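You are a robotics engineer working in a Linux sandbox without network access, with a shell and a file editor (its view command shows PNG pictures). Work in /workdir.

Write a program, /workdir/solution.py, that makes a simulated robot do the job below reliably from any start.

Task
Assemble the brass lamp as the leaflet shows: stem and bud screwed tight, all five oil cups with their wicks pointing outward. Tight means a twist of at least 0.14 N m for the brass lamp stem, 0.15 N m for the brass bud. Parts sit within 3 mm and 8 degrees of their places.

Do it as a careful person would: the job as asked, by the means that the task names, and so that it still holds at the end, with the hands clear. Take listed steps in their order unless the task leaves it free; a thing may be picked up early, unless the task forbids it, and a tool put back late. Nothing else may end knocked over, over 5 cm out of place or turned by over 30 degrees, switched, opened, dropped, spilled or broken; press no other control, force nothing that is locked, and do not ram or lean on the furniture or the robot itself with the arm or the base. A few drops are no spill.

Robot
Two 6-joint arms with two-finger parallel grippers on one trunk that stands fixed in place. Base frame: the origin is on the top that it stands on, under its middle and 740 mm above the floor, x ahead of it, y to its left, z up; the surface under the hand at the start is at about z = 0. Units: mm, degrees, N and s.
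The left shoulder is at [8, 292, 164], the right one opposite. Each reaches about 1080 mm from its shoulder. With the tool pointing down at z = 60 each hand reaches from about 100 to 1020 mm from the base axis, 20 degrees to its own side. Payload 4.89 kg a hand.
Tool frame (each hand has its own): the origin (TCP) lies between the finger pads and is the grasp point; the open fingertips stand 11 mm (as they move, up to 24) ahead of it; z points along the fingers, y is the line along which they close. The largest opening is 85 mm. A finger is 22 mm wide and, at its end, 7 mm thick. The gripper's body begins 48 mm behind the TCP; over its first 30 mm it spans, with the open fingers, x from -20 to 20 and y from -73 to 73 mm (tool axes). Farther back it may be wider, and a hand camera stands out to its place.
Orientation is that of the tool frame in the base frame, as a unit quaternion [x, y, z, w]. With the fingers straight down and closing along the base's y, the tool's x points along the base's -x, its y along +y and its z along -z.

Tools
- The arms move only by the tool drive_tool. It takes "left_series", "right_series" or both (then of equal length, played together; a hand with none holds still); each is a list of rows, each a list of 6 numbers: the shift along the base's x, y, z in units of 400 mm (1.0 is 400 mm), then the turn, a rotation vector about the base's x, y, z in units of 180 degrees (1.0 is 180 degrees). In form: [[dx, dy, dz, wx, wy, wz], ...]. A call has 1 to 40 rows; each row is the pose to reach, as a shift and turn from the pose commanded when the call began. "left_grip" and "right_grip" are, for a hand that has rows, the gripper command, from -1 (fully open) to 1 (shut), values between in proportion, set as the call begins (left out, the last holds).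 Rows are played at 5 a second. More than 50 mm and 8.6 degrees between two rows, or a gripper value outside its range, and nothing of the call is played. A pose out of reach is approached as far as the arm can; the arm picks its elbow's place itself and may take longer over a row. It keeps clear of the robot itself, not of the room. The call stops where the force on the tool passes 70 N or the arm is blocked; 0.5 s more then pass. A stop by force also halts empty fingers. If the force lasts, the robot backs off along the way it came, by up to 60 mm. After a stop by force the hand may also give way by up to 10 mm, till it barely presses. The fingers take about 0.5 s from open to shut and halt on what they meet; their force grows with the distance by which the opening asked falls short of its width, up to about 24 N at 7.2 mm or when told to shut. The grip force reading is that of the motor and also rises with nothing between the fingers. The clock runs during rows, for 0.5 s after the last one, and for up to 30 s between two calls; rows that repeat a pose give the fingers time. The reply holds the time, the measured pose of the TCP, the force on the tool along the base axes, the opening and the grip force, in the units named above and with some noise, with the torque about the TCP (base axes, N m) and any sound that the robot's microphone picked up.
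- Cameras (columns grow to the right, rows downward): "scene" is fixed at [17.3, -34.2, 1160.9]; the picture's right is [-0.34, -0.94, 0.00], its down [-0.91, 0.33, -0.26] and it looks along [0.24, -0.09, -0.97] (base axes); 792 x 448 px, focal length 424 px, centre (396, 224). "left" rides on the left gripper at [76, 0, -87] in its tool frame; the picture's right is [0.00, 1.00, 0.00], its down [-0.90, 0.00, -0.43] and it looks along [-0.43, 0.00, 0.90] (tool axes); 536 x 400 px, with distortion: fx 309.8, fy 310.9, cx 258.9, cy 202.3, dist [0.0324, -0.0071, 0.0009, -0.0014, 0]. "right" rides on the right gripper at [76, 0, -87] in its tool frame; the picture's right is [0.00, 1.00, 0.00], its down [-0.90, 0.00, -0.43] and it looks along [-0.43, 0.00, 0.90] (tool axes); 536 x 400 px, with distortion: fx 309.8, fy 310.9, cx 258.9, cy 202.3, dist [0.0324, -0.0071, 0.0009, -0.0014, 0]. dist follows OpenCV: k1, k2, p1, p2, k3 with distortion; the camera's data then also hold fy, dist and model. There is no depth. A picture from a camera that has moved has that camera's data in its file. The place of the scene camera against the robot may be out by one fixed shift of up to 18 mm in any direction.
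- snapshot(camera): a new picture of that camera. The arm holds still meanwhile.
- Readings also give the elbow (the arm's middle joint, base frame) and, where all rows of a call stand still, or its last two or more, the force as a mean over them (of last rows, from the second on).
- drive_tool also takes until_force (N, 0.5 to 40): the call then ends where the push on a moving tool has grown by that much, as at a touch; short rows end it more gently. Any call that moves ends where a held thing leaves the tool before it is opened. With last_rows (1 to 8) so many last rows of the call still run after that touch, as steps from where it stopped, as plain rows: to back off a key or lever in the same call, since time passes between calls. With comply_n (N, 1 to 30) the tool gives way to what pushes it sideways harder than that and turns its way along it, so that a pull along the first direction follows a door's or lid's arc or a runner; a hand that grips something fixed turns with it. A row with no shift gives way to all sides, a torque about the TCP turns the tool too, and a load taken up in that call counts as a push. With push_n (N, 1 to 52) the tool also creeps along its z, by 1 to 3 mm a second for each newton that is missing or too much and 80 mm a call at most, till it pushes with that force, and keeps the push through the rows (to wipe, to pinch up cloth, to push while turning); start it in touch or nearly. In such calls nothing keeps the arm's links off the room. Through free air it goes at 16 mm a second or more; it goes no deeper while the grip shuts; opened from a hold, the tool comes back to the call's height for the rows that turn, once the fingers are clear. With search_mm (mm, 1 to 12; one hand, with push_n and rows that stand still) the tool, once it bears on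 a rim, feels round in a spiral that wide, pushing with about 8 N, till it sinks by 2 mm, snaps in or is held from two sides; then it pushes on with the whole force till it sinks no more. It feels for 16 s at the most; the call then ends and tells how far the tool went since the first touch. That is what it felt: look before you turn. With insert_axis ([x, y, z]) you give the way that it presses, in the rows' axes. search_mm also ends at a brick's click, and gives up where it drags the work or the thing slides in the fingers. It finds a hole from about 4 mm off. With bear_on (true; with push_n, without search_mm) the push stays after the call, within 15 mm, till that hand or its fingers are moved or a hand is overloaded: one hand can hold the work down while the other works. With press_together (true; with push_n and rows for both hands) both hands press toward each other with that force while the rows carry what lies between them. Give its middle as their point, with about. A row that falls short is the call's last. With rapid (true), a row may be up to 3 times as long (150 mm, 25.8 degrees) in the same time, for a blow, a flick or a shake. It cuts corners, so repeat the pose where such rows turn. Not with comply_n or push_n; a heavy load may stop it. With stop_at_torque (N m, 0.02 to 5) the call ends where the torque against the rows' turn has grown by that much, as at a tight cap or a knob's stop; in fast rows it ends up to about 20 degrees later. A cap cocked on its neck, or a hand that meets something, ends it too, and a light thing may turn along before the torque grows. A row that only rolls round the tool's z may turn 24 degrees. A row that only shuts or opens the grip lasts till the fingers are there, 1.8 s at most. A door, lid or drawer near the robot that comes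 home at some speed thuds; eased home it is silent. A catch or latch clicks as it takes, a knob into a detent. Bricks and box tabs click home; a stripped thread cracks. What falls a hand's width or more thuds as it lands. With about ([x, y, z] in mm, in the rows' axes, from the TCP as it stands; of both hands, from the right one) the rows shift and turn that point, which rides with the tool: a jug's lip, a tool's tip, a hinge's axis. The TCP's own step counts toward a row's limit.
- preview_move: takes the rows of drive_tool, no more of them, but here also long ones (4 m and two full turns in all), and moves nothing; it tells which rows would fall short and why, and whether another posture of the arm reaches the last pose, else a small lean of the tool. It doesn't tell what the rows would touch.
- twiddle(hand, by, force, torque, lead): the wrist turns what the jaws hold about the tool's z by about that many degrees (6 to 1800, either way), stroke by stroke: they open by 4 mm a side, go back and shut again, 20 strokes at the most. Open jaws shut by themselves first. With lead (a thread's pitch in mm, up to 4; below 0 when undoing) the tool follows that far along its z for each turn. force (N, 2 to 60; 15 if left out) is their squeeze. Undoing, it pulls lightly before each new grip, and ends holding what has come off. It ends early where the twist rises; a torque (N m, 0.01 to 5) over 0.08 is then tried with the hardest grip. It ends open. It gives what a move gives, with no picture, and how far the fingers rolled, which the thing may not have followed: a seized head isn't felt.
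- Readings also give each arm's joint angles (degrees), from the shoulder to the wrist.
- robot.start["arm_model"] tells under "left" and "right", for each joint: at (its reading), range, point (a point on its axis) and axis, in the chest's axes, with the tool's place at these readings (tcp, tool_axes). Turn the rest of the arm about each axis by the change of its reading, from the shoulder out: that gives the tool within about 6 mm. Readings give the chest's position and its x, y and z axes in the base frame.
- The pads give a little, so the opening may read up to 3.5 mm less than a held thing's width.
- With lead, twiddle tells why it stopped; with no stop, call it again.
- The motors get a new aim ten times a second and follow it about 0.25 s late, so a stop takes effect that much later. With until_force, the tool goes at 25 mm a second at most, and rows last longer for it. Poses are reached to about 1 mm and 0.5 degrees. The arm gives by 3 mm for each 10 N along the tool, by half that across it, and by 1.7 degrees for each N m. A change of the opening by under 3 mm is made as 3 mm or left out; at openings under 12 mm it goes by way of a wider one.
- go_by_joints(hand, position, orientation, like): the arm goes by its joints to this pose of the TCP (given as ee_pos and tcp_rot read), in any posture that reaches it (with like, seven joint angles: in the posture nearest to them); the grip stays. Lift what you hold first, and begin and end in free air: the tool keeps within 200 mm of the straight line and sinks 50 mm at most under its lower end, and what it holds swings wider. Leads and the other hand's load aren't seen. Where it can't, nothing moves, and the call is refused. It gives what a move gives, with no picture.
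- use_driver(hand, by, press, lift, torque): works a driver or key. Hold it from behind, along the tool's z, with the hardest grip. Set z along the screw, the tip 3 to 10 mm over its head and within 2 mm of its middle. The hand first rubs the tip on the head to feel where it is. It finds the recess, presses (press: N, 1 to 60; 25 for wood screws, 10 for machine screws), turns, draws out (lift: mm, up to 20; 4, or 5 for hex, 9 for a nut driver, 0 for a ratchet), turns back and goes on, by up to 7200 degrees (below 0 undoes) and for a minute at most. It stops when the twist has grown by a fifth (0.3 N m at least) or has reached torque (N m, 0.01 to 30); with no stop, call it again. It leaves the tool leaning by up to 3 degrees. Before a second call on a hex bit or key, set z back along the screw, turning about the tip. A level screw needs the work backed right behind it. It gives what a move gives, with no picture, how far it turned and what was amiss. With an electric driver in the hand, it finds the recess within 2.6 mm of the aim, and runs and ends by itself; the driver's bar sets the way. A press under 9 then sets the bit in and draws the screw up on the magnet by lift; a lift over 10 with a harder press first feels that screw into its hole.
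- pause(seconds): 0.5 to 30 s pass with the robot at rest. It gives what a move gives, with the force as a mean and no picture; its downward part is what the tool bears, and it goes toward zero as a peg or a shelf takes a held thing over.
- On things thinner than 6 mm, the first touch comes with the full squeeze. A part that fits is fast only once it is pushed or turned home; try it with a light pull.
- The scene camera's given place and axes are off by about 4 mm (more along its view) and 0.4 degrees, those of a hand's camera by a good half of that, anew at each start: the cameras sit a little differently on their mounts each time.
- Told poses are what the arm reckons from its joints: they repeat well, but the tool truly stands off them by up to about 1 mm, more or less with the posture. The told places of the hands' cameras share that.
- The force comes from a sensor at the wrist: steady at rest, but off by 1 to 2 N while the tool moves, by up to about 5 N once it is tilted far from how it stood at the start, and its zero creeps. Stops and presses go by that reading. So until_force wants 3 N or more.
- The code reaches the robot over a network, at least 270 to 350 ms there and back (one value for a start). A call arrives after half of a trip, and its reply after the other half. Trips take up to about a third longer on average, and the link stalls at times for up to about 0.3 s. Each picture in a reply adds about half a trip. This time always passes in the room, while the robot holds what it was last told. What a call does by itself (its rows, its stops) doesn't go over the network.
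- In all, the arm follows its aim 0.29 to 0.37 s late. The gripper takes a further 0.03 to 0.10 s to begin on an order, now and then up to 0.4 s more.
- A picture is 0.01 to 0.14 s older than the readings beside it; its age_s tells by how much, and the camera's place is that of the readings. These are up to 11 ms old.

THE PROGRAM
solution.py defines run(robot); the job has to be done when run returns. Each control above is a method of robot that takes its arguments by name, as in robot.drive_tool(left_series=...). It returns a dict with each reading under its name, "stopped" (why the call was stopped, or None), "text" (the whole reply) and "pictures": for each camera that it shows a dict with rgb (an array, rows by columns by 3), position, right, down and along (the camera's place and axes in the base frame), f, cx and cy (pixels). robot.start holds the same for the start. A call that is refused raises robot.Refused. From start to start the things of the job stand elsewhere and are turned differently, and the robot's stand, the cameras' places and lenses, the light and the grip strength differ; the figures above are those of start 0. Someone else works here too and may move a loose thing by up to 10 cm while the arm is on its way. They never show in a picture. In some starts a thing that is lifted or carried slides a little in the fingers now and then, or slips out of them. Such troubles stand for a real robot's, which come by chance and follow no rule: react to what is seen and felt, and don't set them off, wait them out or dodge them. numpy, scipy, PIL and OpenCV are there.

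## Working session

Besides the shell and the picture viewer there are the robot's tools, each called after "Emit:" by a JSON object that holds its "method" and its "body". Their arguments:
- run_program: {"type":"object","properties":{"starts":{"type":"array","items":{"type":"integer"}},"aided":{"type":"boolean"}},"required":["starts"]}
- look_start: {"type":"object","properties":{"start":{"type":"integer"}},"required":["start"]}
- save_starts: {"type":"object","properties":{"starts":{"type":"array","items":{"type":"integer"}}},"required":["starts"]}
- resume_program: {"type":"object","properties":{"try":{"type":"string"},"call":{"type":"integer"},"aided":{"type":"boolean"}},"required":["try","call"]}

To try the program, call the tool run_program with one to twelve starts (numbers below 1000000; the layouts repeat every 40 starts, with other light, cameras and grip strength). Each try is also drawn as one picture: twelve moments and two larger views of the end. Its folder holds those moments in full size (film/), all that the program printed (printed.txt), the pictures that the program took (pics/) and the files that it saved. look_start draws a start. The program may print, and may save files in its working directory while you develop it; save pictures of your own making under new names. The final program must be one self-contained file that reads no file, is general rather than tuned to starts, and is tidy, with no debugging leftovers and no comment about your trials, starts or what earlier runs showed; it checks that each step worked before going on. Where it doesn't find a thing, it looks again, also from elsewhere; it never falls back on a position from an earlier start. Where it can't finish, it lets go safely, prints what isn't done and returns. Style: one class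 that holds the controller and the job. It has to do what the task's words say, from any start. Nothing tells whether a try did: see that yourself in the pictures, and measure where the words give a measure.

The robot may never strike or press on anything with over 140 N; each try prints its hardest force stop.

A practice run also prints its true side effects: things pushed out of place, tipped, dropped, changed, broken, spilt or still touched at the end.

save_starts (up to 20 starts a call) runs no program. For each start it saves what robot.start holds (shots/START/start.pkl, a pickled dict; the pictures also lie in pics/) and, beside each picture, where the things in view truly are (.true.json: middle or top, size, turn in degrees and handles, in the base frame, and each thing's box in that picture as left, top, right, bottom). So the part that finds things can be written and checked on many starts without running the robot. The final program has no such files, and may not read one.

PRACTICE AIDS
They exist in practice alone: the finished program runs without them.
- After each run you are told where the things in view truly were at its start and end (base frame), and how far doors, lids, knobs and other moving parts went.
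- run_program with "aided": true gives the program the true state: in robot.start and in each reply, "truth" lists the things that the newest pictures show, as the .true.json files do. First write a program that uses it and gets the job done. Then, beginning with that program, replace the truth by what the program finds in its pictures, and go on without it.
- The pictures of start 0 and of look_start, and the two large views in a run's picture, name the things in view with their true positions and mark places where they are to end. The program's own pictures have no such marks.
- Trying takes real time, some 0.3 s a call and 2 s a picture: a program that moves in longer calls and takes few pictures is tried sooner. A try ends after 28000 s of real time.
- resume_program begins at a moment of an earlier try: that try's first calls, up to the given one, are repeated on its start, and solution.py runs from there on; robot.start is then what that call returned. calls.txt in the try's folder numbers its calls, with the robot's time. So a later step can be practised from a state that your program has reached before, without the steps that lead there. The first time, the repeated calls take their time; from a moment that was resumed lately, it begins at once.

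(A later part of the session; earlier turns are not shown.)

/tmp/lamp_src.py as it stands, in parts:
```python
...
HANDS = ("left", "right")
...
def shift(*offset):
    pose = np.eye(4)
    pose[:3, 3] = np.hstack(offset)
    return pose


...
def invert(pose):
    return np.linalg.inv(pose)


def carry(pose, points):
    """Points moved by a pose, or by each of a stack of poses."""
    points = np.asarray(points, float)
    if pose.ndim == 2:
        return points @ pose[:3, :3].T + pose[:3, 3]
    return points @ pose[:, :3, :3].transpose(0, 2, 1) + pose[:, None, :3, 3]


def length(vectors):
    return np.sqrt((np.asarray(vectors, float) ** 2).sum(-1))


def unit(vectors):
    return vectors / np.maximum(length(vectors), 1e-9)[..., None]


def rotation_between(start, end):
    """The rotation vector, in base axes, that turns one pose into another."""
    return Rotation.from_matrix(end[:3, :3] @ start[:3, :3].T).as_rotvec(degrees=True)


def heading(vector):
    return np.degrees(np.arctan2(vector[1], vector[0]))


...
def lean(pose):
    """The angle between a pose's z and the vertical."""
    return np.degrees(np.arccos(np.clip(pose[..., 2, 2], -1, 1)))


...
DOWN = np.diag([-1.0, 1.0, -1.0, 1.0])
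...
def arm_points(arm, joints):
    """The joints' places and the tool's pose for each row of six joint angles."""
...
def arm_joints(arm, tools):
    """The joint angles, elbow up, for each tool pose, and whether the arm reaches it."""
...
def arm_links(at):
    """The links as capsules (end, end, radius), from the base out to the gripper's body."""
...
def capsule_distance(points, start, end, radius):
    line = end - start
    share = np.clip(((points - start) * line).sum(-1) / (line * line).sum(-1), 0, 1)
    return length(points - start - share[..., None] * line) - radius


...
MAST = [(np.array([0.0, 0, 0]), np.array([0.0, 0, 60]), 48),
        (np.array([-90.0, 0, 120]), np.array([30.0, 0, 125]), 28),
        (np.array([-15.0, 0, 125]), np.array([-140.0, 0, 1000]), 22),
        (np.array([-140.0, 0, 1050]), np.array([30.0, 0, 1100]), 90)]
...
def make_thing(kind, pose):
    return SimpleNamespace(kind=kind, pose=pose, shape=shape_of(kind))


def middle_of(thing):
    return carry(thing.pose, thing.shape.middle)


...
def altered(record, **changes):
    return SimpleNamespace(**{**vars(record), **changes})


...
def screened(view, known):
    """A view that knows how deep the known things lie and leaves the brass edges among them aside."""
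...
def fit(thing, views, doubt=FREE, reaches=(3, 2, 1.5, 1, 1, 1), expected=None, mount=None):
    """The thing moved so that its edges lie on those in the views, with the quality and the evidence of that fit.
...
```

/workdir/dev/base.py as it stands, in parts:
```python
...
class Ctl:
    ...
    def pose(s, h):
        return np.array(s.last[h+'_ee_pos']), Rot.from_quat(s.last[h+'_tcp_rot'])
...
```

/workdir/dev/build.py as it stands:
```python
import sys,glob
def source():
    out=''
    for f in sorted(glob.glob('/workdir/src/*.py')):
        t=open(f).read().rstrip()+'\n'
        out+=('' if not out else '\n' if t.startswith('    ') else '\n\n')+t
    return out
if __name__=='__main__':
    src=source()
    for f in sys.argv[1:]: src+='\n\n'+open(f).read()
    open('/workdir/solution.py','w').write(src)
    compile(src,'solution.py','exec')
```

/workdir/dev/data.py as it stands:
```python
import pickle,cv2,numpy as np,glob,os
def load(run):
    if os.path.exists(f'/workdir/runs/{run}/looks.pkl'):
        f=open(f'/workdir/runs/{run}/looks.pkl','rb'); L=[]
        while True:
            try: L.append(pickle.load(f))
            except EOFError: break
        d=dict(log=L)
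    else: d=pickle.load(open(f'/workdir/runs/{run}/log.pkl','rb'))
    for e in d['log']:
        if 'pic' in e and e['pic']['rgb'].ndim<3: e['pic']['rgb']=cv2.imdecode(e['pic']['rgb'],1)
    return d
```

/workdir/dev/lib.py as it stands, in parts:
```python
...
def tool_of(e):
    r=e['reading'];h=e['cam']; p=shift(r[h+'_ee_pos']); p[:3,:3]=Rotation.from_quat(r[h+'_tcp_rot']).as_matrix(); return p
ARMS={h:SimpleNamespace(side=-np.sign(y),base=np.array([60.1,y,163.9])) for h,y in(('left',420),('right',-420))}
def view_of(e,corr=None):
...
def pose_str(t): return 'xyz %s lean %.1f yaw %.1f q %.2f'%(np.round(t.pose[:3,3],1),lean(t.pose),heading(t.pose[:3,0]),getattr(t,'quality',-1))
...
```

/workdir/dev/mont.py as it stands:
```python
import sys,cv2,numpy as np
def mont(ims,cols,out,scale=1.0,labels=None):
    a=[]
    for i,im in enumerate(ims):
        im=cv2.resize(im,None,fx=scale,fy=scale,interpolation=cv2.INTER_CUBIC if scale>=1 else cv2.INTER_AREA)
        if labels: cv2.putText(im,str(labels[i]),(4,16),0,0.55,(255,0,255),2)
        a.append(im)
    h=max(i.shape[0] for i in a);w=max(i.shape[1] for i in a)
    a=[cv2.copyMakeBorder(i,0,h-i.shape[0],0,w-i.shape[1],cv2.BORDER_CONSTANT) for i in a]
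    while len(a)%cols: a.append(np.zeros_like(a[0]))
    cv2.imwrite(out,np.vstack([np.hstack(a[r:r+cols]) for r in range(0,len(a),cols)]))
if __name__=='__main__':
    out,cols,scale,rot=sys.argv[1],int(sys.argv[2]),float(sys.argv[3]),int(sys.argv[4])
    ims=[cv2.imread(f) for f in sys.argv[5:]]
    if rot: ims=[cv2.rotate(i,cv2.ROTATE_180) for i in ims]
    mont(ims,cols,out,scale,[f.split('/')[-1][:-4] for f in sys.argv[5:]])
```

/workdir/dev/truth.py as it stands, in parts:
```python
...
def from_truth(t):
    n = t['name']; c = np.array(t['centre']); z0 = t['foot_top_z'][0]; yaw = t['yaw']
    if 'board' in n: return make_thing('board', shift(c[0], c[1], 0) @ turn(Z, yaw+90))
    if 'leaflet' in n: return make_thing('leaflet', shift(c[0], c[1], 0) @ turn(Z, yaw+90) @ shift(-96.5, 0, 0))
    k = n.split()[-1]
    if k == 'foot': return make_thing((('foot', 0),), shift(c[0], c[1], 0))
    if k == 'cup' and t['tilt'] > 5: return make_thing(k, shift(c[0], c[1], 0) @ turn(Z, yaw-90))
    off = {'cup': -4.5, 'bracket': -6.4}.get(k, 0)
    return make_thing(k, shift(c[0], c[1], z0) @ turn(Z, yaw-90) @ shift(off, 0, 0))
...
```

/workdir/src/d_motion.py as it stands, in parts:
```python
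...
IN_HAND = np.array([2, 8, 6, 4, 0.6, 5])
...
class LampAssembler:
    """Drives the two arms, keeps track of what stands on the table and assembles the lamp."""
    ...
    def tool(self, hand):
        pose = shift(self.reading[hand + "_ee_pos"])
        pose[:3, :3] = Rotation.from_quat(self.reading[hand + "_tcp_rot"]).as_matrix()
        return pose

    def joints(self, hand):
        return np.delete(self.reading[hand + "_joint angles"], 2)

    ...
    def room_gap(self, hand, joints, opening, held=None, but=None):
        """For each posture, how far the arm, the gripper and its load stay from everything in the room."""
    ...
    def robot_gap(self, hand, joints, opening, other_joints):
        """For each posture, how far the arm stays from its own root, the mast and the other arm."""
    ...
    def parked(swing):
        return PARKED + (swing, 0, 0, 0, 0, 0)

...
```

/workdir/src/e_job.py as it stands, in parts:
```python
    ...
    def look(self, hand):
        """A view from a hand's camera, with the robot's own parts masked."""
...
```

```bash
cd /workdir && cat >> dev/lib.py <<'E'
def state_of(e):
    """An assembler with the state logged at a look."""
    c=LampAssembler.__new__(LampAssembler); c.reading=e['reading']; c.mishaps=[]; c.active=e['cam']
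    mk=lambda t: t and make_thing(*t)
    c.lamp=mk(e['lamp']); c.loose=[mk(t) for t in e['loose']]; c.scenery=[mk(t) for t in e['scenery']]
    c.arms={h:altered(ARMS[h],held=mk(e['held']) if h==e['cam'] else None,correction=e['corr'],slack=e['slack'],mount=e['mount']) for h in HANDS}
    return c
E
cat > /tmp/t1.py <<'E'
exec(open('/workdir/dev/lib.py').read())
L=load('019_start3')['log']; c=state_of(L[29])
print(c.joints('left'),c.joints('right'))
j0=c.joints('left'); j1=c.parked(0); j1[5]=np.clip(j0[5],-100,100)
J=np.linspace(j0,j1,12)
print(c.robot_gap('left',J,85,c.joints('right')))
print(c.room_gap('left',J,85))
print(arm_joints(c.arms['left'],arm_points(c.arms['left'],J).tool)[1])
at=arm_points(c.arms['left'],J); print(at.elbow[::3], at.tool[::3,:3,3])
for m in MAST: print(np.min([capsule_distance(np.linspace(s,e,9,axis=1),*m).min(1)-r for s,e,r in arm_links(at)[2:]],0))
L=load('019_start9')['log']; c=state_of(L[-1])
for t in c.loose+c.scenery: print(t.kind,pose_str(t))
print([ (t['name'],t['centre'],t.get('tilt')) for t in L[-1]['truth']])
E
python3 /tmp/t1.py; awk '$1>=995 && $1<=1022' runs/019_start22/trace.txt | sed -E 's/ +/ /g' | cut -c1-170 | tail -12
```

```text
[ 61.3  44.   52.4 107.5 109.4  59.7] [  0.   -5.   51.9  46.9  90.  -99.9]
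[ 82.12  16.92  -3.    35.05 102.47 171.22 191.27 184.86 180.44 178.15 178.02 178.58]
[103.9 103.9 103.9 103.9 103.9 103.9 103.9 103.9 103.9 103.9 103.9 103.9]
[ True  True  True  True  True  True  True  True  True  True  True  True]
[[195.74 157.68 469.62]
 [209.44 262.99 529.58]
 [168.39 354.83 569.73]
 [ 87.17 407.53 587.91]] [[ 410.15 -331.03  221.19]
 [ 532.78 -151.14  359.51]
 [ 557.54   47.41  477.89]
 [ 490.69  213.77  569.35]]
[239.16 243.76 232.81 220.5  209.31 199.49 191.27 184.86 180.44 178.15 178.07 180.19]
[217.49 227.42 233.61 222.35 212.15 203.09 195.26 188.73 183.57 179.82 178.02 178.58]
[ 86.15 116.62 143.87 167.6  187.58 203.65 198.4  192.58 188.93 187.58 188.59 191.9 ]
[478.48 466.51 456.36 448.07 441.52 436.48 425.66 403.91 383.72 364.38 345.23 325.68]
bud xyz [481.4 -92.5  11.5] lean 87.2 yaw -69.9 q -1.00
cup xyz [455.2  42.3  -0.5] lean 0.0 yaw -105.4 q -1.00
cup xyz [ 127.1 -109.7   -0.8] lean 4.0 yaw 93.4 q -1.00
cup xyz [ 327.3 -291.3    7.2] lean 0.0 yaw -177.6 q -1.00
cup xyz [ 264.1 -176.5   -0.1] lean 46.4 yaw 134.8 q -1.00
cup xyz [ 442.8 -126.3    0.8] lean 47.2 yaw -61.1 q -1.00
board xyz [ 326.3 -311.7   -0.1] lean 0.1 yaw 3.3 q -1.00
board xyz [328.1 217.9  -0.1] lean 0.1 yaw 3.9 q -1.00
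leaflet xyz [504.7   6.1   0.1] lean 0.1 yaw -0.1 q -1.00
[('brass lamp foot', [293.0, -16.0, 24.0], 0), ('five-armed brass bracket', [287.0, -16.0, 134.0], 0), ('brass oil cup', [262.0, -164.0, 9.0], 47), ('brass oil cup', [127.0, -107.0, 15.0], 0), ('brass oil cup', [324.0, -293.0, 24.0], 0), ('brass oil cup', [454.0, 38.0, 15.0], 0), ('brass oil cup', [449.0, -139.0, 9.0], 47), ('brass lamp stem', [293.0, -16.0, 96.0], 0), ('brass bud', [459.0, -97.0, 13.0], 88), ('brass lamp leaflet', [604.0, 7.0, 133.0], 0), ('oil cup board', [330.0, -313.0, 10.0], 0), ('stem board', [330.0, 218.0, 16.0], 0)]
 995 125 > pick cup[ 189.3 -476. 0.8] lean 47.3 yaw 66.5 <truth [181.0, -472.0, 14.0] tilt 47>, plan(right sw0 cost 137 pitch 90 w42 op51 table_seats)
 995 125 > reach_for cup[ 189.3 -476. 0.8] lean 47.3 yaw 66.5 <truth [181.0, -472.0, 14.0] tilt 47>, plan(right sw0 cost 137 pitch 90 w42 op51 table_seats), (2,2,2,1,1,1)
1006 125 look #89 right pose[ 221. -460.3 74.3] tilt 44
1006 125 fit = cup[ 189.4 -476.2 0.9] lean 47.2 yaw 66.9 q 0.43 e 98 <truth [181.0, -472.0, 14.0] tilt 47>
1012 125 reach_for = True
1014 125 set_jaws (right, 0) = None | [182.4, -473.1, 30.8] F [2.8, 0.9, 0.6] op 42.0 
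1016 125 play (right, [14]) = False | [182.0, -473.0, 41.8] F [2.1, 0.6, -0.3] op 42.0 
1020 125 set_jaws (right, 51) = None | [182.3, -473.6, 30.8] F [2.7, 1.2, 0.9] op 51.7 
1022 125 pick = False
1022 125 bring = None
1022 125 > find cup
1022 125 > examine cup[ 190. -477. 0.8] lean 47.1 yaw 66.9 <truth [181.0, -472.0, 14.0] tilt 47>
```

```bash
cd /workdir && sed -n 1,25p dev/truth.py; cat > /tmp/t2.py <<'E'
exec(open('/workdir/dev/lib.py').read())
for run in ('019_start3','019_start22','019_start9'):
    L=load(run)['log']
    for i,e in enumerate(L):
        if not e['held']: continue
        kind=e['held'][0]
        if e['tag']=='bring': nominal=e['held'][1]
        v=view_of(e,e['corr']); v=screened(v,[make_thing(*e['lamp'])]); v.pose=invert(v.tool)@v.pose
        nom=make_thing(kind,nominal); ray=unit(middle_of(nom)-v.pose[:3,3]); side=np.cross(Y,ray)
        ts=[t for t in e['truth'] if t['name'].endswith(kind) and 'foot_top_z' in t]
        t=min(ts,key=lambda t: length(np.subtract(t['centre'],carry(v.tool,middle_of(nom)))))
        c0=shift({'cup':4.5,'bracket':6.4}.get(kind,0),0,nom.shape.middle[2])[:3,3]
        d=carry(invert(v.tool),t['centre'])-carry(nominal,c0)
        s='%s #%d %-7s true(ray,side,y) %5.1f %4.1f %4.1f tilt %2d/%2.0f'%(run[-2:],i,kind,d@ray,d@side,d[1],t['tilt'],lean(v.tool@nominal)) if kind!='bracket' else '%s #%d bracket %40s'%(run[-2:],i,'')
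        for doubt in ((0.3,0.3,0.3,0.15,0.15,0.15),IN_HAND):
            f=fit(nom,[v],doubt,expected=nominal); d=middle_of(f)-middle_of(nom)
            s+=' | %5.1f %4.1f %4.1f rot %4.1f q %.2f e %3.0f'%(d@ray,d@side,d[1],rotation_between(nominal,f.pose)[1],f.quality,f.evidence)
        print(s)
E
python3 /tmp/t2.py
```

```text
import pickle, time
def from_truth(t):
    n = t['name']; c = np.array(t['centre']); z0 = t['foot_top_z'][0]; yaw = t['yaw']
    if 'board' in n: return make_thing('board', shift(c[0], c[1], 0) @ turn(Z, yaw+90))
    if 'leaflet' in n: return make_thing('leaflet', shift(c[0], c[1], 0) @ turn(Z, yaw+90) @ shift(-96.5, 0, 0))
    k = n.split()[-1]
    if k == 'foot': return make_thing((('foot', 0),), shift(c[0], c[1], 0))
    if k == 'cup' and t['tilt'] > 5: return make_thing(k, shift(c[0], c[1], 0) @ turn(Z, yaw-90))
    off = {'cup': -4.5, 'bracket': -6.4}.get(k, 0)
    return make_thing(k, shift(c[0], c[1], z0) @ turn(Z, yaw-90) @ shift(off, 0, 0))
class Dev(LampAssembler):
    def __init__(s, robot):
        if 'arm_model' not in robot.start or 'left' not in robot.start.get('pictures', {}):
            st = dict(robot.pause(seconds=0.5)); st.setdefault('chest position', [0, 0, 163.8])
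            st['arm_model'] = {h: dict(point=[[60.2, y, 0.1]]) for h, y in (('left', 420.1), ('right', -419.9))}
            sn = {h: robot.snapshot(camera=h) for h in HANDS}
            st['pictures'] = {h: sn[h]['pictures'][h] for h in HANDS}; st['truth'] = sum((sn[h].get('truth', []) for h in HANDS), [])
            robot.start = st
        super().__init__(robot); s.log = []; s.truth = []; s.note(robot.start); s.t0 = time.time()
    def note(s, r):
        for t in r.get('truth', []):
            if not any(w in t['name'] for w in ('brass', 'cup board', 'stem board')) or 'foot_top_z' not in t: continue
            same = [k for k, u in enumerate(s.truth) if u['name'] == t['name'] and ('cup' != t['name'][-3:] or np.linalg.norm(np.subtract(u['centre'], t['centre'])) < 15)]
            if same: s.truth[same[0]] = t
            else: s.truth.append(t)
t3 #17 stem    true(ray,side,y)   0.6  0.0 -1.1 tilt  0/ 0 |   0.0 -0.0 -0.1 rot -0.1 q 0.44 e 119 |   0.9 -0.0 -0.4 rot  0.1 q 0.45 e 120
t3 #18 stem    true(ray,side,y)   0.5  0.5 -0.0 tilt  0/ 0 |   0.0 -0.0 -0.1 rot -0.1 q 0.41 e  87 |   0.5 -0.1 -0.4 rot -0.1 q 0.42 e  90
t3 #19 stem    true(ray,side,y)   0.1  0.0 -0.5 tilt  0/ 1 |   0.0 -0.0 -0.1 rot -0.1 q 0.41 e  85 |   0.5 -0.2 -0.4 rot -0.1 q 0.42 e  90
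t3 #58 bracket                                          |   0.0 -0.0  0.1 rot  0.0 q 0.52 e 269 |   0.4 -0.3  0.5 rot  0.1 q 0.52 e 267
t3 #59 bracket                                          |   0.0 -0.0  0.1 rot  0.1 q 0.51 e 236 |   0.6 -0.3  0.5 rot  0.4 q 0.52 e 240
t3 #60 bracket                                          |   0.0 -0.0  0.1 rot  0.1 q 0.52 e 237 |   0.6 -0.3  0.5 rot  0.4 q 0.52 e 240
t3 #66 bud     true(ray,side,y)   0.3  0.3  0.4 tilt  0/ 0 |   0.0 -0.0  0.0 rot -0.0 q 0.41 e  31 |  -1.0 -0.2  0.2 rot -1.3 q 0.49 e  39
t3 #67 bud     true(ray,side,y)   0.6 -0.1  0.0 tilt  2/ 2 |  -0.0 -0.0  0.0 rot -0.0 q 0.27 e  10 |  -0.6 -0.5  0.0 rot -1.3 q 0.32 e  14
t3 #68 bud     true(ray,side,y)  -0.0 -0.1  0.5 tilt 35/35 |  -0.0  0.0  0.0 rot  0.0 q 0.30 e  11 |   0.3  0.2  0.1 rot -0.3 q 0.31 e  11
t3 #69 bud     true(ray,side,y)   0.4 -0.5 -0.2 tilt  9/ 9 |  -0.0 -0.0  0.0 rot -0.0 q 0.27 e  12 |  -1.4 -0.4  0.1 rot -1.8 q 0.32 e  17
t3 #70 bud     true(ray,side,y)  -0.0 -0.3  0.1 tilt  6/ 5 |  -0.0 -0.0  0.0 rot -0.0 q 0.24 e   9 |  -1.4 -0.4  0.2 rot -2.4 q 0.34 e  19
t3 #71 bud     true(ray,side,y)   0.4 -0.4  0.5 tilt  6/ 6 |  -0.0 -0.0  0.0 rot -0.0 q 0.28 e  13 |  -1.3 -0.5  0.1 rot -1.6 q 0.33 e  18
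t3 #72 bud     true(ray,side,y)   0.8  0.0  0.6 tilt  5/ 4 |  -0.0 -0.0  0.0 rot -0.0 q 0.29 e  15 |  -1.6 -0.4  0.2 rot -1.3 q 0.34 e  19
t3 #73 bud     true(ray,side,y)  -0.1 -0.2  0.0 tilt 39/38 |   0.0 -0.0  0.0 rot -0.0 q 0.33 e  16 |   1.2  0.5  0.0 rot -2.6 q 0.42 e  22
t3 #74 bud     true(ray,side,y)  -0.0 -0.1  0.4 tilt 11/10 |  -0.0 -0.0  0.0 rot -0.0 q 0.28 e  13 |  -0.9 -0.6  0.1 rot -1.4 q 0.32 e  17
t3 #83 cup     true(ray,side,y)   2.1  2.4  0.2 tilt  0/ 1 |   0.0  0.0  0.1 rot  0.0 q 0.49 e 115 |  -0.2  0.4  0.5 rot  0.4 q 0.52 e 119
t3 #84 cup     true(ray,side,y)   1.7  2.4  1.1 tilt  1/ 0 |   0.0  0.0  0.0 rot  0.0 q 0.31 e  27 |   0.8  0.4  0.5 rot -0.5 q 0.44 e  50
t3 #85 cup     true(ray,side,y)   1.7  2.1  1.1 tilt  1/ 0 |   0.0  0.0  0.0 rot  0.0 q 0.32 e  28 |   0.3  0.4  0.5 rot -0.1 q 0.42 e  48
t3 #91 cup     true(ray,side,y)   1.9  1.2  0.9 tilt  1/ 1 |   0.0 -0.1  0.0 rot -0.0 q 0.48 e 101 |   1.0 -0.8  0.3 rot -0.4 q 0.53 e 117
t3 #92 cup     true(ray,side,y)   1.6  1.2  1.0 tilt  0/ 1 |  -0.0 -0.0  0.0 rot -0.1 q 0.46 e  66 |   2.3 -0.6  0.3 rot -1.4 q 0.53 e  82
t3 #93 cup     true(ray,side,y)   2.0  1.0  0.9 tilt  1/ 2 |  -0.0 -0.0  0.0 rot -0.1 q 0.42 e  48 |   2.4 -0.6  0.3 rot -1.2 q 0.52 e  63
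t3 #94 cup     true(ray,side,y)   1.4  0.8  1.0 tilt  1/ 2 |  -0.0 -0.0  0.0 rot -0.1 q 0.43 e  57 |   2.1 -0.6  0.3 rot -1.4 q 0.51 e  73
t3 #95 cup     true(ray,side,y)   2.1  0.5  1.0 tilt  1/ 2 |  -0.0 -0.0  0.0 rot -0.1 q 0.43 e  49 |   2.1 -0.6  0.3 rot -1.2 q 0.50 e  63
t3 #96 cup     true(ray,side,y)   1.6  0.9  1.2 tilt  1/ 2 |  -0.0 -0.0  0.0 rot -0.1 q 0.43 e  58 |   2.2 -0.6  0.3 rot -1.5 q 0.50 e  74
t3 #97 cup     true(ray,side,y)   1.3  1.0  1.3 tilt  2/ 3 |  -0.0 -0.0  0.0 rot -0.1 q 0.42 e  48 |   2.5 -0.6  0.3 rot -1.4 q 0.52 e  64
t3 #98 cup     true(ray,side,y)   1.9  0.9  0.7 tilt  1/ 3 |  -0.0 -0.0  0.0 rot -0.1 q 0.43 e  58 |   2.2 -0.6  0.3 rot -1.6 q 0.51 e  76
t3 #99 cup     true(ray,side,y)   1.6  0.8  1.0 tilt  2/ 3 |  -0.0 -0.0  0.0 rot -0.1 q 0.42 e  47 |   2.3 -0.6  0.3 rot -1.5 q 0.52 e  65
t3 #103 cup     true(ray,side,y)   1.7  0.5 -0.1 tilt  1/ 0 |   0.0 -0.0  0.1 rot  0.1 q 0.47 e 107 |   0.0 -0.5  0.5 rot  0.9 q 0.47 e 111
t3 #104 cup     true(ray,side,y)   2.8  0.4  1.0 tilt  1/ 1 |  -0.0 -0.0  0.0 rot -0.0 q 0.31 e  27 |   0.4 -0.7  0.6 rot  0.4 q 0.46 e  53
t3 #105 cup     true(ray,side,y)   2.7  0.7  0.6 tilt  1/ 1 |   0.0  0.0  0.0 rot  0.0 q 0.21 e   9 |   1.1 -0.6  0.4 rot  0.3 q 0.33 e  28
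t3 #111 cup     true(ray,side,y)   1.1  1.7  1.0 tilt  1/ 0 |  -0.0 -0.0  0.1 rot  0.0 q 0.43 e  97 |   0.4 -0.1  0.3 rot  1.4 q 0.40 e  87
t3 #112 cup     true(ray,side,y)   0.9  0.7  1.2 tilt  1/ 1 |   0.0 -0.0  0.1 rot  0.0 q 0.45 e  61 |   0.5 -0.4  0.4 rot -0.0 q 0.45 e  64
t3 #113 cup     true(ray,side,y)   0.9  1.2  0.4 tilt  0/ 0 |   0.0 -0.0  0.1 rot  0.0 q 0.43 e  47 |   0.4 -0.4  0.4 rot -0.1 q 0.47 e  55
t3 #122 cup     true(ray,side,y)   2.3  0.5  0.2 tilt  1/ 1 |   0.0 -0.0 -0.0 rot  0.0 q 0.44 e 110 |   0.2 -0.4 -0.4 rot -0.2 q 0.45 e 109
t3 #123 cup     true(ray,side,y)   2.9 -0.1 -0.5 tilt  1/ 1 |  -0.0 -0.0 -0.0 rot  0.0 q 0.42 e  62 |  -0.6 -0.2 -0.3 rot  1.4 q 0.43 e  64
t3 #124 cup     true(ray,side,y)   2.3 -0.1  0.1 tilt  2/ 1 |  -0.0 -0.0 -0.0 rot  0.0 q 0.38 e  59 |  -0.8 -0.3 -0.3 rot  1.1 q 0.38 e  59
t3 #136 cup     true(ray,side,y)   2.6  1.2  0.5 tilt  1/ 0 |   0.0  0.0 -0.1 rot  0.0 q 0.44 e  95 |  -0.3  0.1 -0.4 rot  0.6 q 0.44 e  97
t3 #137 cup     true(ray,side,y)   1.5  1.6 -0.4 tilt  0/ 1 |   0.0  0.0 -0.1 rot  0.1 q 0.40 e  83 |   0.6  0.2 -0.3 rot  0.7 q 0.39 e  79
t3 #138 cup     true(ray,side,y)   2.0  1.1 -0.7 tilt  2/ 2 |   0.0  0.0 -0.1 rot  0.0 q 0.39 e  73 |   0.5  0.2 -0.4 rot  0.7 q 0.39 e  72
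22 #17 stem    true(ray,side,y)   0.0  1.2  0.4 tilt  0/ 0 |   0.0  0.0 -0.0 rot  0.0 q 0.51 e 149 |   0.2  0.2 -0.0 rot  0.1 q 0.51 e 150
22 #18 stem    true(ray,side,y)   0.2  1.1  1.1 tilt  0/ 0 |  -0.0  0.0 -0.0 rot  0.0 q 0.48 e 111 |   0.3  0.2 -0.0 rot  0.2 q 0.49 e 111
22 #19 stem    true(ray,side,y)   0.0  0.7  0.7 tilt  0/ 1 |   0.0  0.0 -0.0 rot  0.0 q 0.47 e 107 |   0.4  0.2 -0.0 rot  0.2 q 0.48 e 107
22 #47 bracket                                          |   0.0 -0.0 -0.0 rot  0.1 q 0.57 e 347 |   0.1 -0.5 -0.1 rot  0.2 q 0.57 e 347
22 #48 bracket                                          |   0.0 -0.0 -0.0 rot  0.0 q 0.09 e -57 |   0.9 -0.0 -0.1 rot -0.1 q 0.09 e -52
22 #49 bracket                                          |   0.0 -0.0 -0.0 rot  0.0 q 0.09 e -55 |   1.0 -0.0 -0.0 rot -0.0 q 0.10 e -45
22 #55 bud     true(ray,side,y)   2.3  0.1  0.9 tilt  0/ 0 |   0.0  0.0 -0.0 rot -0.0 q 0.49 e  51 |   0.7  0.4 -0.0 rot -0.7 q 0.53 e  55
22 #56 bud     true(ray,side,y)   2.0  1.0  0.7 tilt  1/ 1 |   0.0  0.0 -0.0 rot -0.0 q 0.40 e  26 |   1.0  0.4 -0.0 rot -0.3 q 0.41 e  27
22 #57 bud     true(ray,side,y)   1.6  0.5 -0.1 tilt  0/ 0 |   0.0  0.0 -0.0 rot -0.0 q 0.39 e  23 |   1.0  0.4 -0.0 rot -0.4 q 0.44 e  26
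22 #66 cup     true(ray,side,y)   1.4  3.5  0.2 tilt  1/ 0 |   0.0  0.1  0.0 rot -0.0 q 0.51 e 116 |  -0.4  0.8  0.1 rot  0.6 q 0.51 e 116
22 #67 cup     true(ray,side,y)   1.5  2.9 -0.1 tilt  1/ 2 |   0.0  0.1  0.0 rot -0.0 q 0.49 e 114 |  -0.3  0.8  0.1 rot  0.5 q 0.51 e 116
22 #68 cup     true(ray,side,y)   1.7  2.8  0.6 tilt  1/ 2 |   0.0  0.1  0.0 rot -0.0 q 0.51 e 109 |  -0.2  0.8  0.1 rot  0.4 q 0.52 e 111
22 #74 cup     true(ray,side,y)   2.9  0.5  1.5 tilt  1/ 0 |   0.0 -0.0  0.1 rot  0.1 q 0.47 e 102 |   0.6 -0.2  0.6 rot  0.8 q 0.50 e 110
22 #75 cup     true(ray,side,y)   3.1  0.5  0.2 tilt  1/ 1 |   0.0 -0.0  0.1 rot  0.1 q 0.49 e 107 |   0.9 -0.2  0.5 rot  0.5 q 0.51 e 116
22 #76 cup     true(ray,side,y)   3.5  0.9  0.4 tilt  1/ 1 |   0.0 -0.0  0.1 rot  0.1 q 0.45 e  87 |   0.7 -0.2  0.5 rot  0.6 q 0.49 e  99
22 #82 cup     true(ray,side,y)   1.7  1.8  0.4 tilt  0/ 0 |   0.0  0.0  0.1 rot  0.0 q 0.45 e 108 |  -0.2  0.5  0.6 rot  0.9 q 0.47 e 112
22 #83 cup     true(ray,side,y)   2.2  1.7  0.6 tilt  1/ 1 |   0.0  0.0  0.0 rot  0.0 q 0.31 e  28 |   0.6  0.5  0.5 rot -0.1 q 0.38 e  42
22 #84 cup     true(ray,side,y)   1.9  2.4  0.8 tilt  0/ 1 |   0.0 -0.0  0.0 rot  0.0 q 0.24 e  15 |   0.3  0.5  0.5 rot  0.6 q 0.38 e  38
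22 #105 cup     true(ray,side,y)   1.3  0.8  0.8 tilt  1/ 1 |  -0.0 -0.1 -0.0 rot  0.0 q 0.47 e 100 |  -1.2 -0.6 -0.1 rot  1.2 q 0.48 e 102
22 #106 cup     true(ray,side,y)   1.1  1.8 -1.6 tilt  1/ 2 |   0.0 -0.0 -0.0 rot  0.0 q 0.39 e  40 |  -0.1 -0.8 -0.1 rot  0.3 q 0.45 e  50
22 #107 cup     true(ray,side,y)   0.3  1.2 -1.5 tilt  0/ 2 |   0.0 -0.1  0.0 rot  0.0 q 0.35 e  34 |  -0.6 -0.8 -0.1 rot  0.8 q 0.42 e  40
t9 #17 stem    true(ray,side,y)   0.5  0.7  0.2 tilt  0/ 0 |   0.0 -0.0  0.0 rot -0.2 q 0.45 e 113 |   1.2 -0.1  0.1 rot -0.2 q 0.46 e 117
t9 #18 stem    true(ray,side,y)   0.8  0.9  0.5 tilt  0/ 0 |   0.0 -0.0  0.0 rot -0.2 q 0.38 e  67 |   1.1 -0.1  0.2 rot -0.2 q 0.40 e  74
t9 #19 stem    true(ray,side,y)   1.4  0.7  0.6 tilt  0/ 0 |   0.0 -0.0  0.0 rot -0.2 q 0.40 e  71 |   1.1 -0.1  0.2 rot -0.2 q 0.42 e  77
t9 #42 bracket                                          |   0.0 -0.0  0.0 rot  0.1 q 0.56 e 341 |   0.1 -0.1  0.1 rot  0.2 q 0.55 e 341
t9 #43 bracket                                          |   0.0 -0.0  0.0 rot  0.1 q 0.50 e 272 |   0.1 -0.1  0.1 rot  0.1 q 0.50 e 270
t9 #44 bracket                                          |   0.0 -0.0  0.0 rot  0.1 q 0.49 e 268 |   0.1 -0.1  0.1 rot  0.1 q 0.49 e 269
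t9 #65 bud     true(ray,side,y)   0.4 -0.5  0.7 tilt  0/ 0 |   0.0 -0.0  0.0 rot -0.0 q 0.45 e  35 |  -0.4  0.1  0.2 rot -1.2 q 0.49 e  38
```

```bash
cd /workdir && awk '$1>=535 && $1<=583' runs/019_start22/trace.txt | grep -E "track|look|sight|set_jaws" | sed -E 's/ +/ /g' | cut -c1-130; cat > /tmp/t3.py <<'E'
exec(open('/workdir/dev/lib.py').read())
L=load('019_start22')['log']
for i in (47,48,49):
    e=L[i]; t=[t for t in e['truth'] if t['name'].endswith('bracket')][0]; T=tool_of(e)
    print(i,carry(invert(T),t['centre']),t['tilt'],t['yaw']-heading(T[:3,0]),t['foot_top_z'],T[:3,3],lean(T@DOWN))
for run in sorted(glob.glob('/workdir/runs/01[0-8]*start9')): print(run)
E
python3 /tmp/t3.py; cat /tmp/t6.py | head -30
```

```text
 535 78 look #45 right pose[331.8 195.5 145.4] tilt 14
 540 81 look #46 right pose[347.7 199.8 117.7] tilt 0
 548 81 set_jaws (right, 0) = None | [348.1, 200.3, 57.0] F [0.2, 0.5, 0.0] op 29.6 
 552 81 look #47 right pose[347.4 199.8 114.9] tilt 0
 552 82 track () = bracket[-0.4 -0. 37. ] lean 179.8 yaw -164.8 q 0.57 e 347
 558 82 look #48 right pose[ 264.6 -152. 211.7] tilt 0
 558 82 track () = bracket[-0.5 0. 38. ] lean 179.8 yaw -159.3 q 0.55 e 269
 558 83 track () = lamp2[ 265.6 -151.9 -0.3] lean 0.1 yaw -0.0 q 0.39 e 312 <err [ 0.6 0.1 -0.3]>
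 558 83 sight_seat () = pose[ 265.2 -152.2 159. ] tilt 0
 562 83 look #49 right pose[ 264.5 -152.2 206.9] tilt 1
 562 83 track () = bracket[-0.5 0. 38. ] lean 179.8 yaw -159.3 q 0.56 e 275
 562 84 track () = lamp2[ 265.4 -152.2 -0.2] lean 0.0 yaw -0.1 q 0.39 e 302 <err [ 0.4 -0.2 -0.2]>
 562 84 sight_seat () = pose[ 265. -152.5 159. ] tilt 0
47 [ 4.33  5.1  24.  ] 0 38.822784895220636 [78.0, 104.0] [347.6 200.1 115. ] 1.2074182697257333e-06
48 [ 3.69  5.92 24.59] 0 32.92057896884057 [174.0, 200.0] [ 264.9 -151.8  211.6] 0.11462792094994287
49 [ 3.39  5.18 24.63] 1 33.38212786009572 [168.0, 196.0] [ 264.9 -151.9  206.7] 0.7340731723272175
/workdir/runs/013_start9
/workdir/runs/017_start9
/workdir/runs/018_start9
import os; os.environ['OMP_NUM_THREADS']=os.environ['OPENBLAS_NUM_THREADS']='1'
exec(open('/workdir/dev/lib.py').read())
import resource
C=pickle.load(open('/workdir/dev/cams.pkl','rb')); print(list(C))
H={'stem':85,'bracket':37,'bud':32,'cup':37}
for run,key in (('013_start9','start9'),('013_start28','start28')):
    L=load(run)['log']; kind=None
    for i,e in enumerate(L):
        if e['tag'].startswith('held-'): kind=e['tag'][5:]
        if not (e['tag'].startswith('held-') or e['tag'] in('hover','above','in')): continue
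        v=view_of(e,C.get((key,e['cam'])))
        T=[from_truth(t) for t in e['truth'] if 'foot_top_z' in t and 'brass' in t['name']]
        me=min((t for t in T if t.kind==kind),key=lambda t:length(middle_of(t)-v.tool[:3,3]),default=None)
        if me is None: continue
        others=[t for t in T if t is not me and t.pose[2,3]+t.shape.middle[2]>14]
        s=screened(v,others); s.pose=invert(v.tool)@s.pose
        best=min((invert(shift(0,0,H[kind])@turn(Z,a)@DOWN) for a in range(0,360,2 if kind=='bracket' else 180)),key=lambda p:length(rotation_between(v.tool@p,me.pose)))
        t0=time.time(); f=track(make_thing(kind,best),[s],(2,8,6,4,0.6,5))
        W=v.tool@f.pose
        print(run[4:],i,e['tag'],'in hand d',np.round(f.pose[:3,3]-best[:3,3],1),'rot',np.round(rotation_between(best,f.pose),1),'| vs truth',np.round(W[:3,3]-me.pose[:3,3],1),'yaw %.1f lean %.1f q %.2f e %.0f %.1fs'%(wrap(heading(W[:3,0])-heading(me.pose[:3,0]),f.shape.spin or 1e-3),lean(W),f.quality,f.evidence,time.time()-t0),flush=True)
print(resource.getrusage(0).ru_maxrss/1e3)
```

```bash
cd /workdir && sed -i "s/(('013_start9','start9'),('013_start28','start28'))/(('013_start9','start9'),)/" /tmp/t6.py && python3 /tmp/t6.py 2>&1 | cut -c1-150 | tail -32
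```

```text
[('start2', 'left'), ('start2', 'right'), ('start8', 'left'), ('start8', 'right'), ('start17', 'left'), ('start17', 'right'), ('start10', 'left'), ('s
start9 6 held-stem in hand d [4.2 0.1 1.9] rot [ 0.2  0.2 -0.2] | vs truth [-4.4  1.4 -2.1] yaw -0.0 lean 0.3 q 0.50 e 155 0.7s
start9 7 hover in hand d [4.3 0.  1.8] rot [ 0.3  0.1 -0.1] | vs truth [-4.6  1.8 -1.1] yaw 0.0 lean 0.3 q 0.48 e 102 0.6s
start9 8 above in hand d [ 4.4 -0.1  1.5] rot [ 0.3  0.1 -0.2] | vs truth [-4.8  1.8 -1.6] yaw 0.0 lean 0.4 q 0.46 e 104 0.6s
start9 13 held-bracket in hand d [4.5 0.1 1.8] rot [ 0.6  0.2 -0. ] | vs truth [-4.5  1.2 -1.6] yaw 0.1 lean 0.6 q 0.53 e 329 0.8s
start9 14 hover in hand d [ 2.1  0.  -0.9] rot [ 0.3 -0.3 10.5] | vs truth [ 1.2  3.3 92.3] yaw -10.3 lean 0.6 q 0.04 e -69 0.6s
start9 15 above in hand d [1.4 0.  8.5] rot [-1.  -7.   6.1] | vs truth [ 2.2  3.4 53.1] yaw -5.8 lean 7.2 q 0.06 e -66 0.6s
start9 20 held-bud in hand d [3.2 0.2 2.1] rot [0.5 0.5 0.2] | vs truth [-4.   1.7 -2.3] yaw 0.0 lean 0.8 q 0.51 e 50 0.4s
start9 21 hover in hand d [2.8 0.3 1.9] rot [-0.1 -0.4  0. ] | vs truth [-3.9  1.9 -2.7] yaw -0.0 lean 0.4 q 0.49 e 25 0.3s
start9 22 above in hand d [2.5 0.3 2.6] rot [-0.3 -0.1  0.3] | vs truth [-2.9  1.7 -2.9] yaw -0.0 lean 0.5 q 0.40 e 26 0.3s
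start9 27 held-cup in hand d [ 1.1  0.6 -0.3] rot [-0.9  1.1  0.7] | vs truth [-0.  -1.8  1.7] yaw -0.6 lean 1.2 q 0.52 e 126 0.5s
start9 28 hover in hand d [0.5 0.4 0.2] rot [-0.5  0.6  0. ] | vs truth [-0.7  0.1  0.4] yaw 0.1 lean 0.6 q 0.52 e 112 0.4s
start9 29 above in hand d [ 0.8  0.4 -0. ] rot [-0.4  0.8  0.2] | vs truth [-0.7  0.5  0.6] yaw -0.1 lean 0.7 q 0.50 e 98 0.4s
start9 30 in in hand d [0.8 0.4 0. ] rot [-0.5  0.9  0.1] | vs truth [-0.4  0.1  0.5] yaw -0.1 lean 1.2 q 0.52 e 103 0.4s
start9 34 held-cup in hand d [ 1.2  0.1 -0.6] rot [ 0.3  1.1 -0.2] | vs truth [-1.   0.3  1.4] yaw 0.0 lean 0.9 q 0.44 e 97 0.5s
start9 35 hover in hand d [0.5 0.1 0.1] rot [ 0.2  0.6 -0.2] | vs truth [-0.1 -0.3  0.1] yaw -0.1 lean 0.3 q 0.38 e 40 0.4s
start9 36 above in hand d [0.4 0.1 0.1] rot [ 0.1  0.4 -0.4] | vs truth [0.3 0.1 0.2] yaw 0.0 lean 0.1 q 0.40 e 51 0.4s
start9 37 in in hand d [0.6 0.1 0. ] rot [ 0.2  0.6 -0.3] | vs truth [ 0.1 -0.2  0.5] yaw 0.1 lean 0.3 q 0.36 e 47 0.4s
start9 41 held-cup in hand d [-1.2 -0.4  6.7] rot [ 1.5 -4.2 -4.6] | vs truth [ 0.1 -0.3  4.3] yaw -0.2 lean 4.2 q 0.50 e 129 0.4s
start9 42 hover in hand d [-0.5  0.1  5.8] rot [-0.3 -4.7 -4.1] | vs truth [ 0.8 -0.8  5.2] yaw -4.5 lean 4.0 q 0.37 e 43 0.4s
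start9 43 above in hand d [-0.1 -0.1  5.4] rot [-0.  -4.4 -3. ] | vs truth [ 0.6 -0.7  5.2] yaw -5.7 lean 4.2 q 0.32 e 33 0.4s
start9 44 in in hand d [ 0.6 -0.1  3. ] rot [ 0.6 -3.6 -7. ] | vs truth [ 0.6 -1.3  8.4] yaw -2.1 lean 3.8 q 0.32 e 32 0.4s
start9 48 held-cup in hand d [ 1.2 -0.2 -0.8] rot [ 0.9  0.7 -1.1] | vs truth [-0.4  0.1  0.6] yaw 0.8 lean 1.2 q 0.46 e 105 0.4s
start9 49 hover in hand d [ 1.2 -0.1 -0.8] rot [0.8 0.5 0. ] | vs truth [-0.2 -0.7  1.2] yaw -1.4 lean 1.1 q 0.55 e 130 0.4s
start9 50 above in hand d [ 1.2 -0.1 -0.9] rot [ 0.8  0.6 -0.3] | vs truth [ 0.5 -0.6  0.8] yaw -0.0 lean 1.1 q 0.52 e 112 0.4s
start9 51 in in hand d [ 1.1 -0.1 -0.9] rot [ 0.7  0.3 -0.2] | vs truth [-0.3 -0.8  1.1] yaw -1.1 lean 0.8 q 0.51 e 109 0.4s
245.652
```

```bash
cd /workdir && awk '$1>=1714 && $1<=1760' runs/019_start3/trace.txt | grep -v -E "> (find|take)" | sed -E 's/ +/ /g' | cut -c1-140 | head -30
```

```text
1719 190 look #138 right pose[335.4 -12.7 190.3] tilt 2
1719 191 track () = cup[-1.9 -0.9 37.4] lean 179.0 yaw -179.1 q 0.40 e 80
1719 191 track () = lamp8[281.5 -49.7 0.5] lean 0.1 yaw 34.3 q 0.41 e 594 <err [ 0.5 -0.7 0.5]>
1719 191 sight_seat () = pose[335. -12.6 168.1] tilt 1
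1719 191 > insert right, pose[335. -12.6 168.1] tilt 1
1724 191 play (right, [14]) = False | [335.4, -12.2, 174.4] F [0.0, -1.3, -0.5] op 41.6 es on the row's line, as far along as the tool got
1728 191 play (right, [10]) = False | [336.6, -12.0, 173.4] F [0.0, -1.0, -1.1] op 41.6 es on the row's line, as far along as the tool got
1728 191 insert = True
1730 191 set_jaws (right, 58) = None | [336.3, -12.8, 173.1] F [0.1, -0.8, -0.4] op 58.0 
1732 191 put_on_lamp = True
1732 191 bring = None
1732 191 > examine cup[339. -11. 136.] lean 0.1 yaw 34.7 <err [ 2.7 1.6 -20. ] -0>
1734 191 look #139 right pose[338.4 -9.7 238.2] tilt 15
1738 192 look #140 right pose[337.5 -12.5 238.2] tilt 15
1738 193 track () = lamp8[281.6 -49.9 0.5] lean 0.1 yaw 34.3 q 0.34 e 418 <err [ 0.6 -0.9 0.5]>
1738 195 find_lamp () = lamp8[281.4 -49.9 0.2] lean 0.0 yaw 178.3 q 0.35 e 449 <err [ 0.4 -0.9 0.2]>
1738 196 recognise () = cup[346.2 -8.2 121.2] lean 18.9 yaw 37.1 q 0.01 e -9 <err [ 8.9 3.4 -8.8] 2>
1738 196 examine = None
1745 196 look #141 right pose[421.6 -82.9 260.3] tilt 22
1753 196 look #142 right pose[285.6 83.9 260.2] tilt 22
```

```bash
cd /workdir && cat > /tmp/t4.py <<'E'
exec(open('/workdir/dev/lib.py').read())
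for run in ('019_start9','019_start22','019_start28'):
    L=load(run)['log']; last=None
    for i,e in enumerate(L[:70]):
        k=[t[0] for t in e['loose']]
        k=' '.join('%s%d'%(n,k.count(n)) for n in ('stem','bracket','bud','cup'))
        if k!=last: print(run,i,e['tag'],k); last=k
E
python3 /tmp/t4.py | head -40; awk '$1<=40' runs/019_start9/trace.txt | grep -E "recognise" | awk '{for(i=1;i<=NF;i++) if($i=="e" && $(i+1)>24) print}' | sed -E 's/ +/ /g' | cut -c1-120
```

```text
019_start9 0 look_round stem0 bracket0 bud0 cup0
019_start9 6 look_round stem1 bracket0 bud1 cup3
019_start9 17 bring stem0 bracket0 bud1 cup3
019_start9 20 look_round stem1 bracket0 bud1 cup3
019_start9 25 look_round stem0 bracket0 bud1 cup3
019_start9 28 look_round stem0 bracket0 bud1 cup4
019_start9 33 look_round stem0 bracket0 bud0 cup2
019_start9 39 look_round stem0 bracket1 bud0 cup3
019_start9 42 bring stem0 bracket0 bud0 cup3
019_start9 45 look_round stem0 bracket1 bud0 cup3
019_start9 47 look_round stem0 bracket0 bud0 cup3
019_start9 50 look_round stem0 bracket0 bud0 cup4
019_start9 62 look_round stem0 bracket0 bud1 cup4
019_start9 65 bring stem0 bracket0 bud0 cup4
019_start9 66 look_round stem0 bracket0 bud1 cup4
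019_start9 68 look_round stem0 bracket0 bud0 cup4
019_start22 0 look_round stem0 bracket0 bud0 cup0
019_start22 6 look_round stem1 bracket0 bud1 cup5
019_start22 17 bring stem0 bracket0 bud1 cup5
019_start22 20 look_round stem1 bracket0 bud1 cup5
019_start22 25 look_round stem0 bracket0 bud1 cup5
019_start22 44 look_round stem0 bracket1 bud1 cup5
019_start22 47 bring stem0 bracket0 bud1 cup5
019_start22 50 look_round stem0 bracket1 bud1 cup5
019_start22 52 look_round stem0 bracket0 bud1 cup5
019_start22 55 bring stem0 bracket0 bud0 cup5
019_start22 58 look_round stem0 bracket0 bud1 cup5
019_start22 63 look_round stem0 bracket0 bud0 cup5
019_start22 66 bring stem0 bracket0 bud0 cup4
019_start22 69 look_round stem0 bracket0 bud0 cup5
019_start28 0 look_round stem0 bracket0 bud0 cup0
019_start28 6 look_round stem1 bracket0 bud1 cup5
019_start28 17 bring stem0 bracket0 bud1 cup5
019_start28 20 look_round stem1 bracket0 bud1 cup5
019_start28 25 look_round stem0 bracket0 bud1 cup5
019_start28 41 look_round stem0 bracket0 bud1 cup4
 35 14 recognise () = bracket[369.7 219.6 16.1] lean 0.1 yaw 39.9 q 0.26 e 116 <err [-5.7 -0.8 -3.9] -0>
 35 24 recognise () = cup[446.9 45.7 1.6] lean 2.9 yaw -105.8 q 0.26 e 46 <err [-8.3 3.4 1.6] 0>
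 35 30 recognise () = cup[ 445.1 -110.1 -6.5] lean 14.9 yaw -32.6 q 0.29 e 63 <err [ 5.9 4.5 -6.5] -2>
 35 36 recognise () = cup[ 324.9 -290.6 3.4] lean 2.2 yaw -176.4 q 0.35 e 91 <err [-3.6 2.1 -5.6] 1>
 35 39 recognise () = bud[ 124.5 -121.6 13.1] lean 41.1 yaw -1.3 q 0.31 e 28 <err [-118.5 -373.6 -6.9]>
 35 40 recognise () = cup[ 115.3 -117.8 -16.9] lean 13.8 yaw 99.9 q 0.39 e 110 <err [-12.2 -6.3 -16.9] 3>
 35 41 recognise () = stem[245. 139.7 16. ] lean 0.2 yaw -1.7 q 0.33 e 81 <err [-5. -2.3 -4. ]>
 35 49 recognise () = cup[ 262.7 -171.7 -3. ] lean 47.1 yaw 131.2 q 0.23 e 31 <truth [262.0, -164.0, 9.0] tilt 47>
 35 52 recognise () = bud[236.3 257.4 7.8] lean 20.8 yaw 5.3 q 0.50 e 34 <err [ -6.7 5.4 -12.2]>
```

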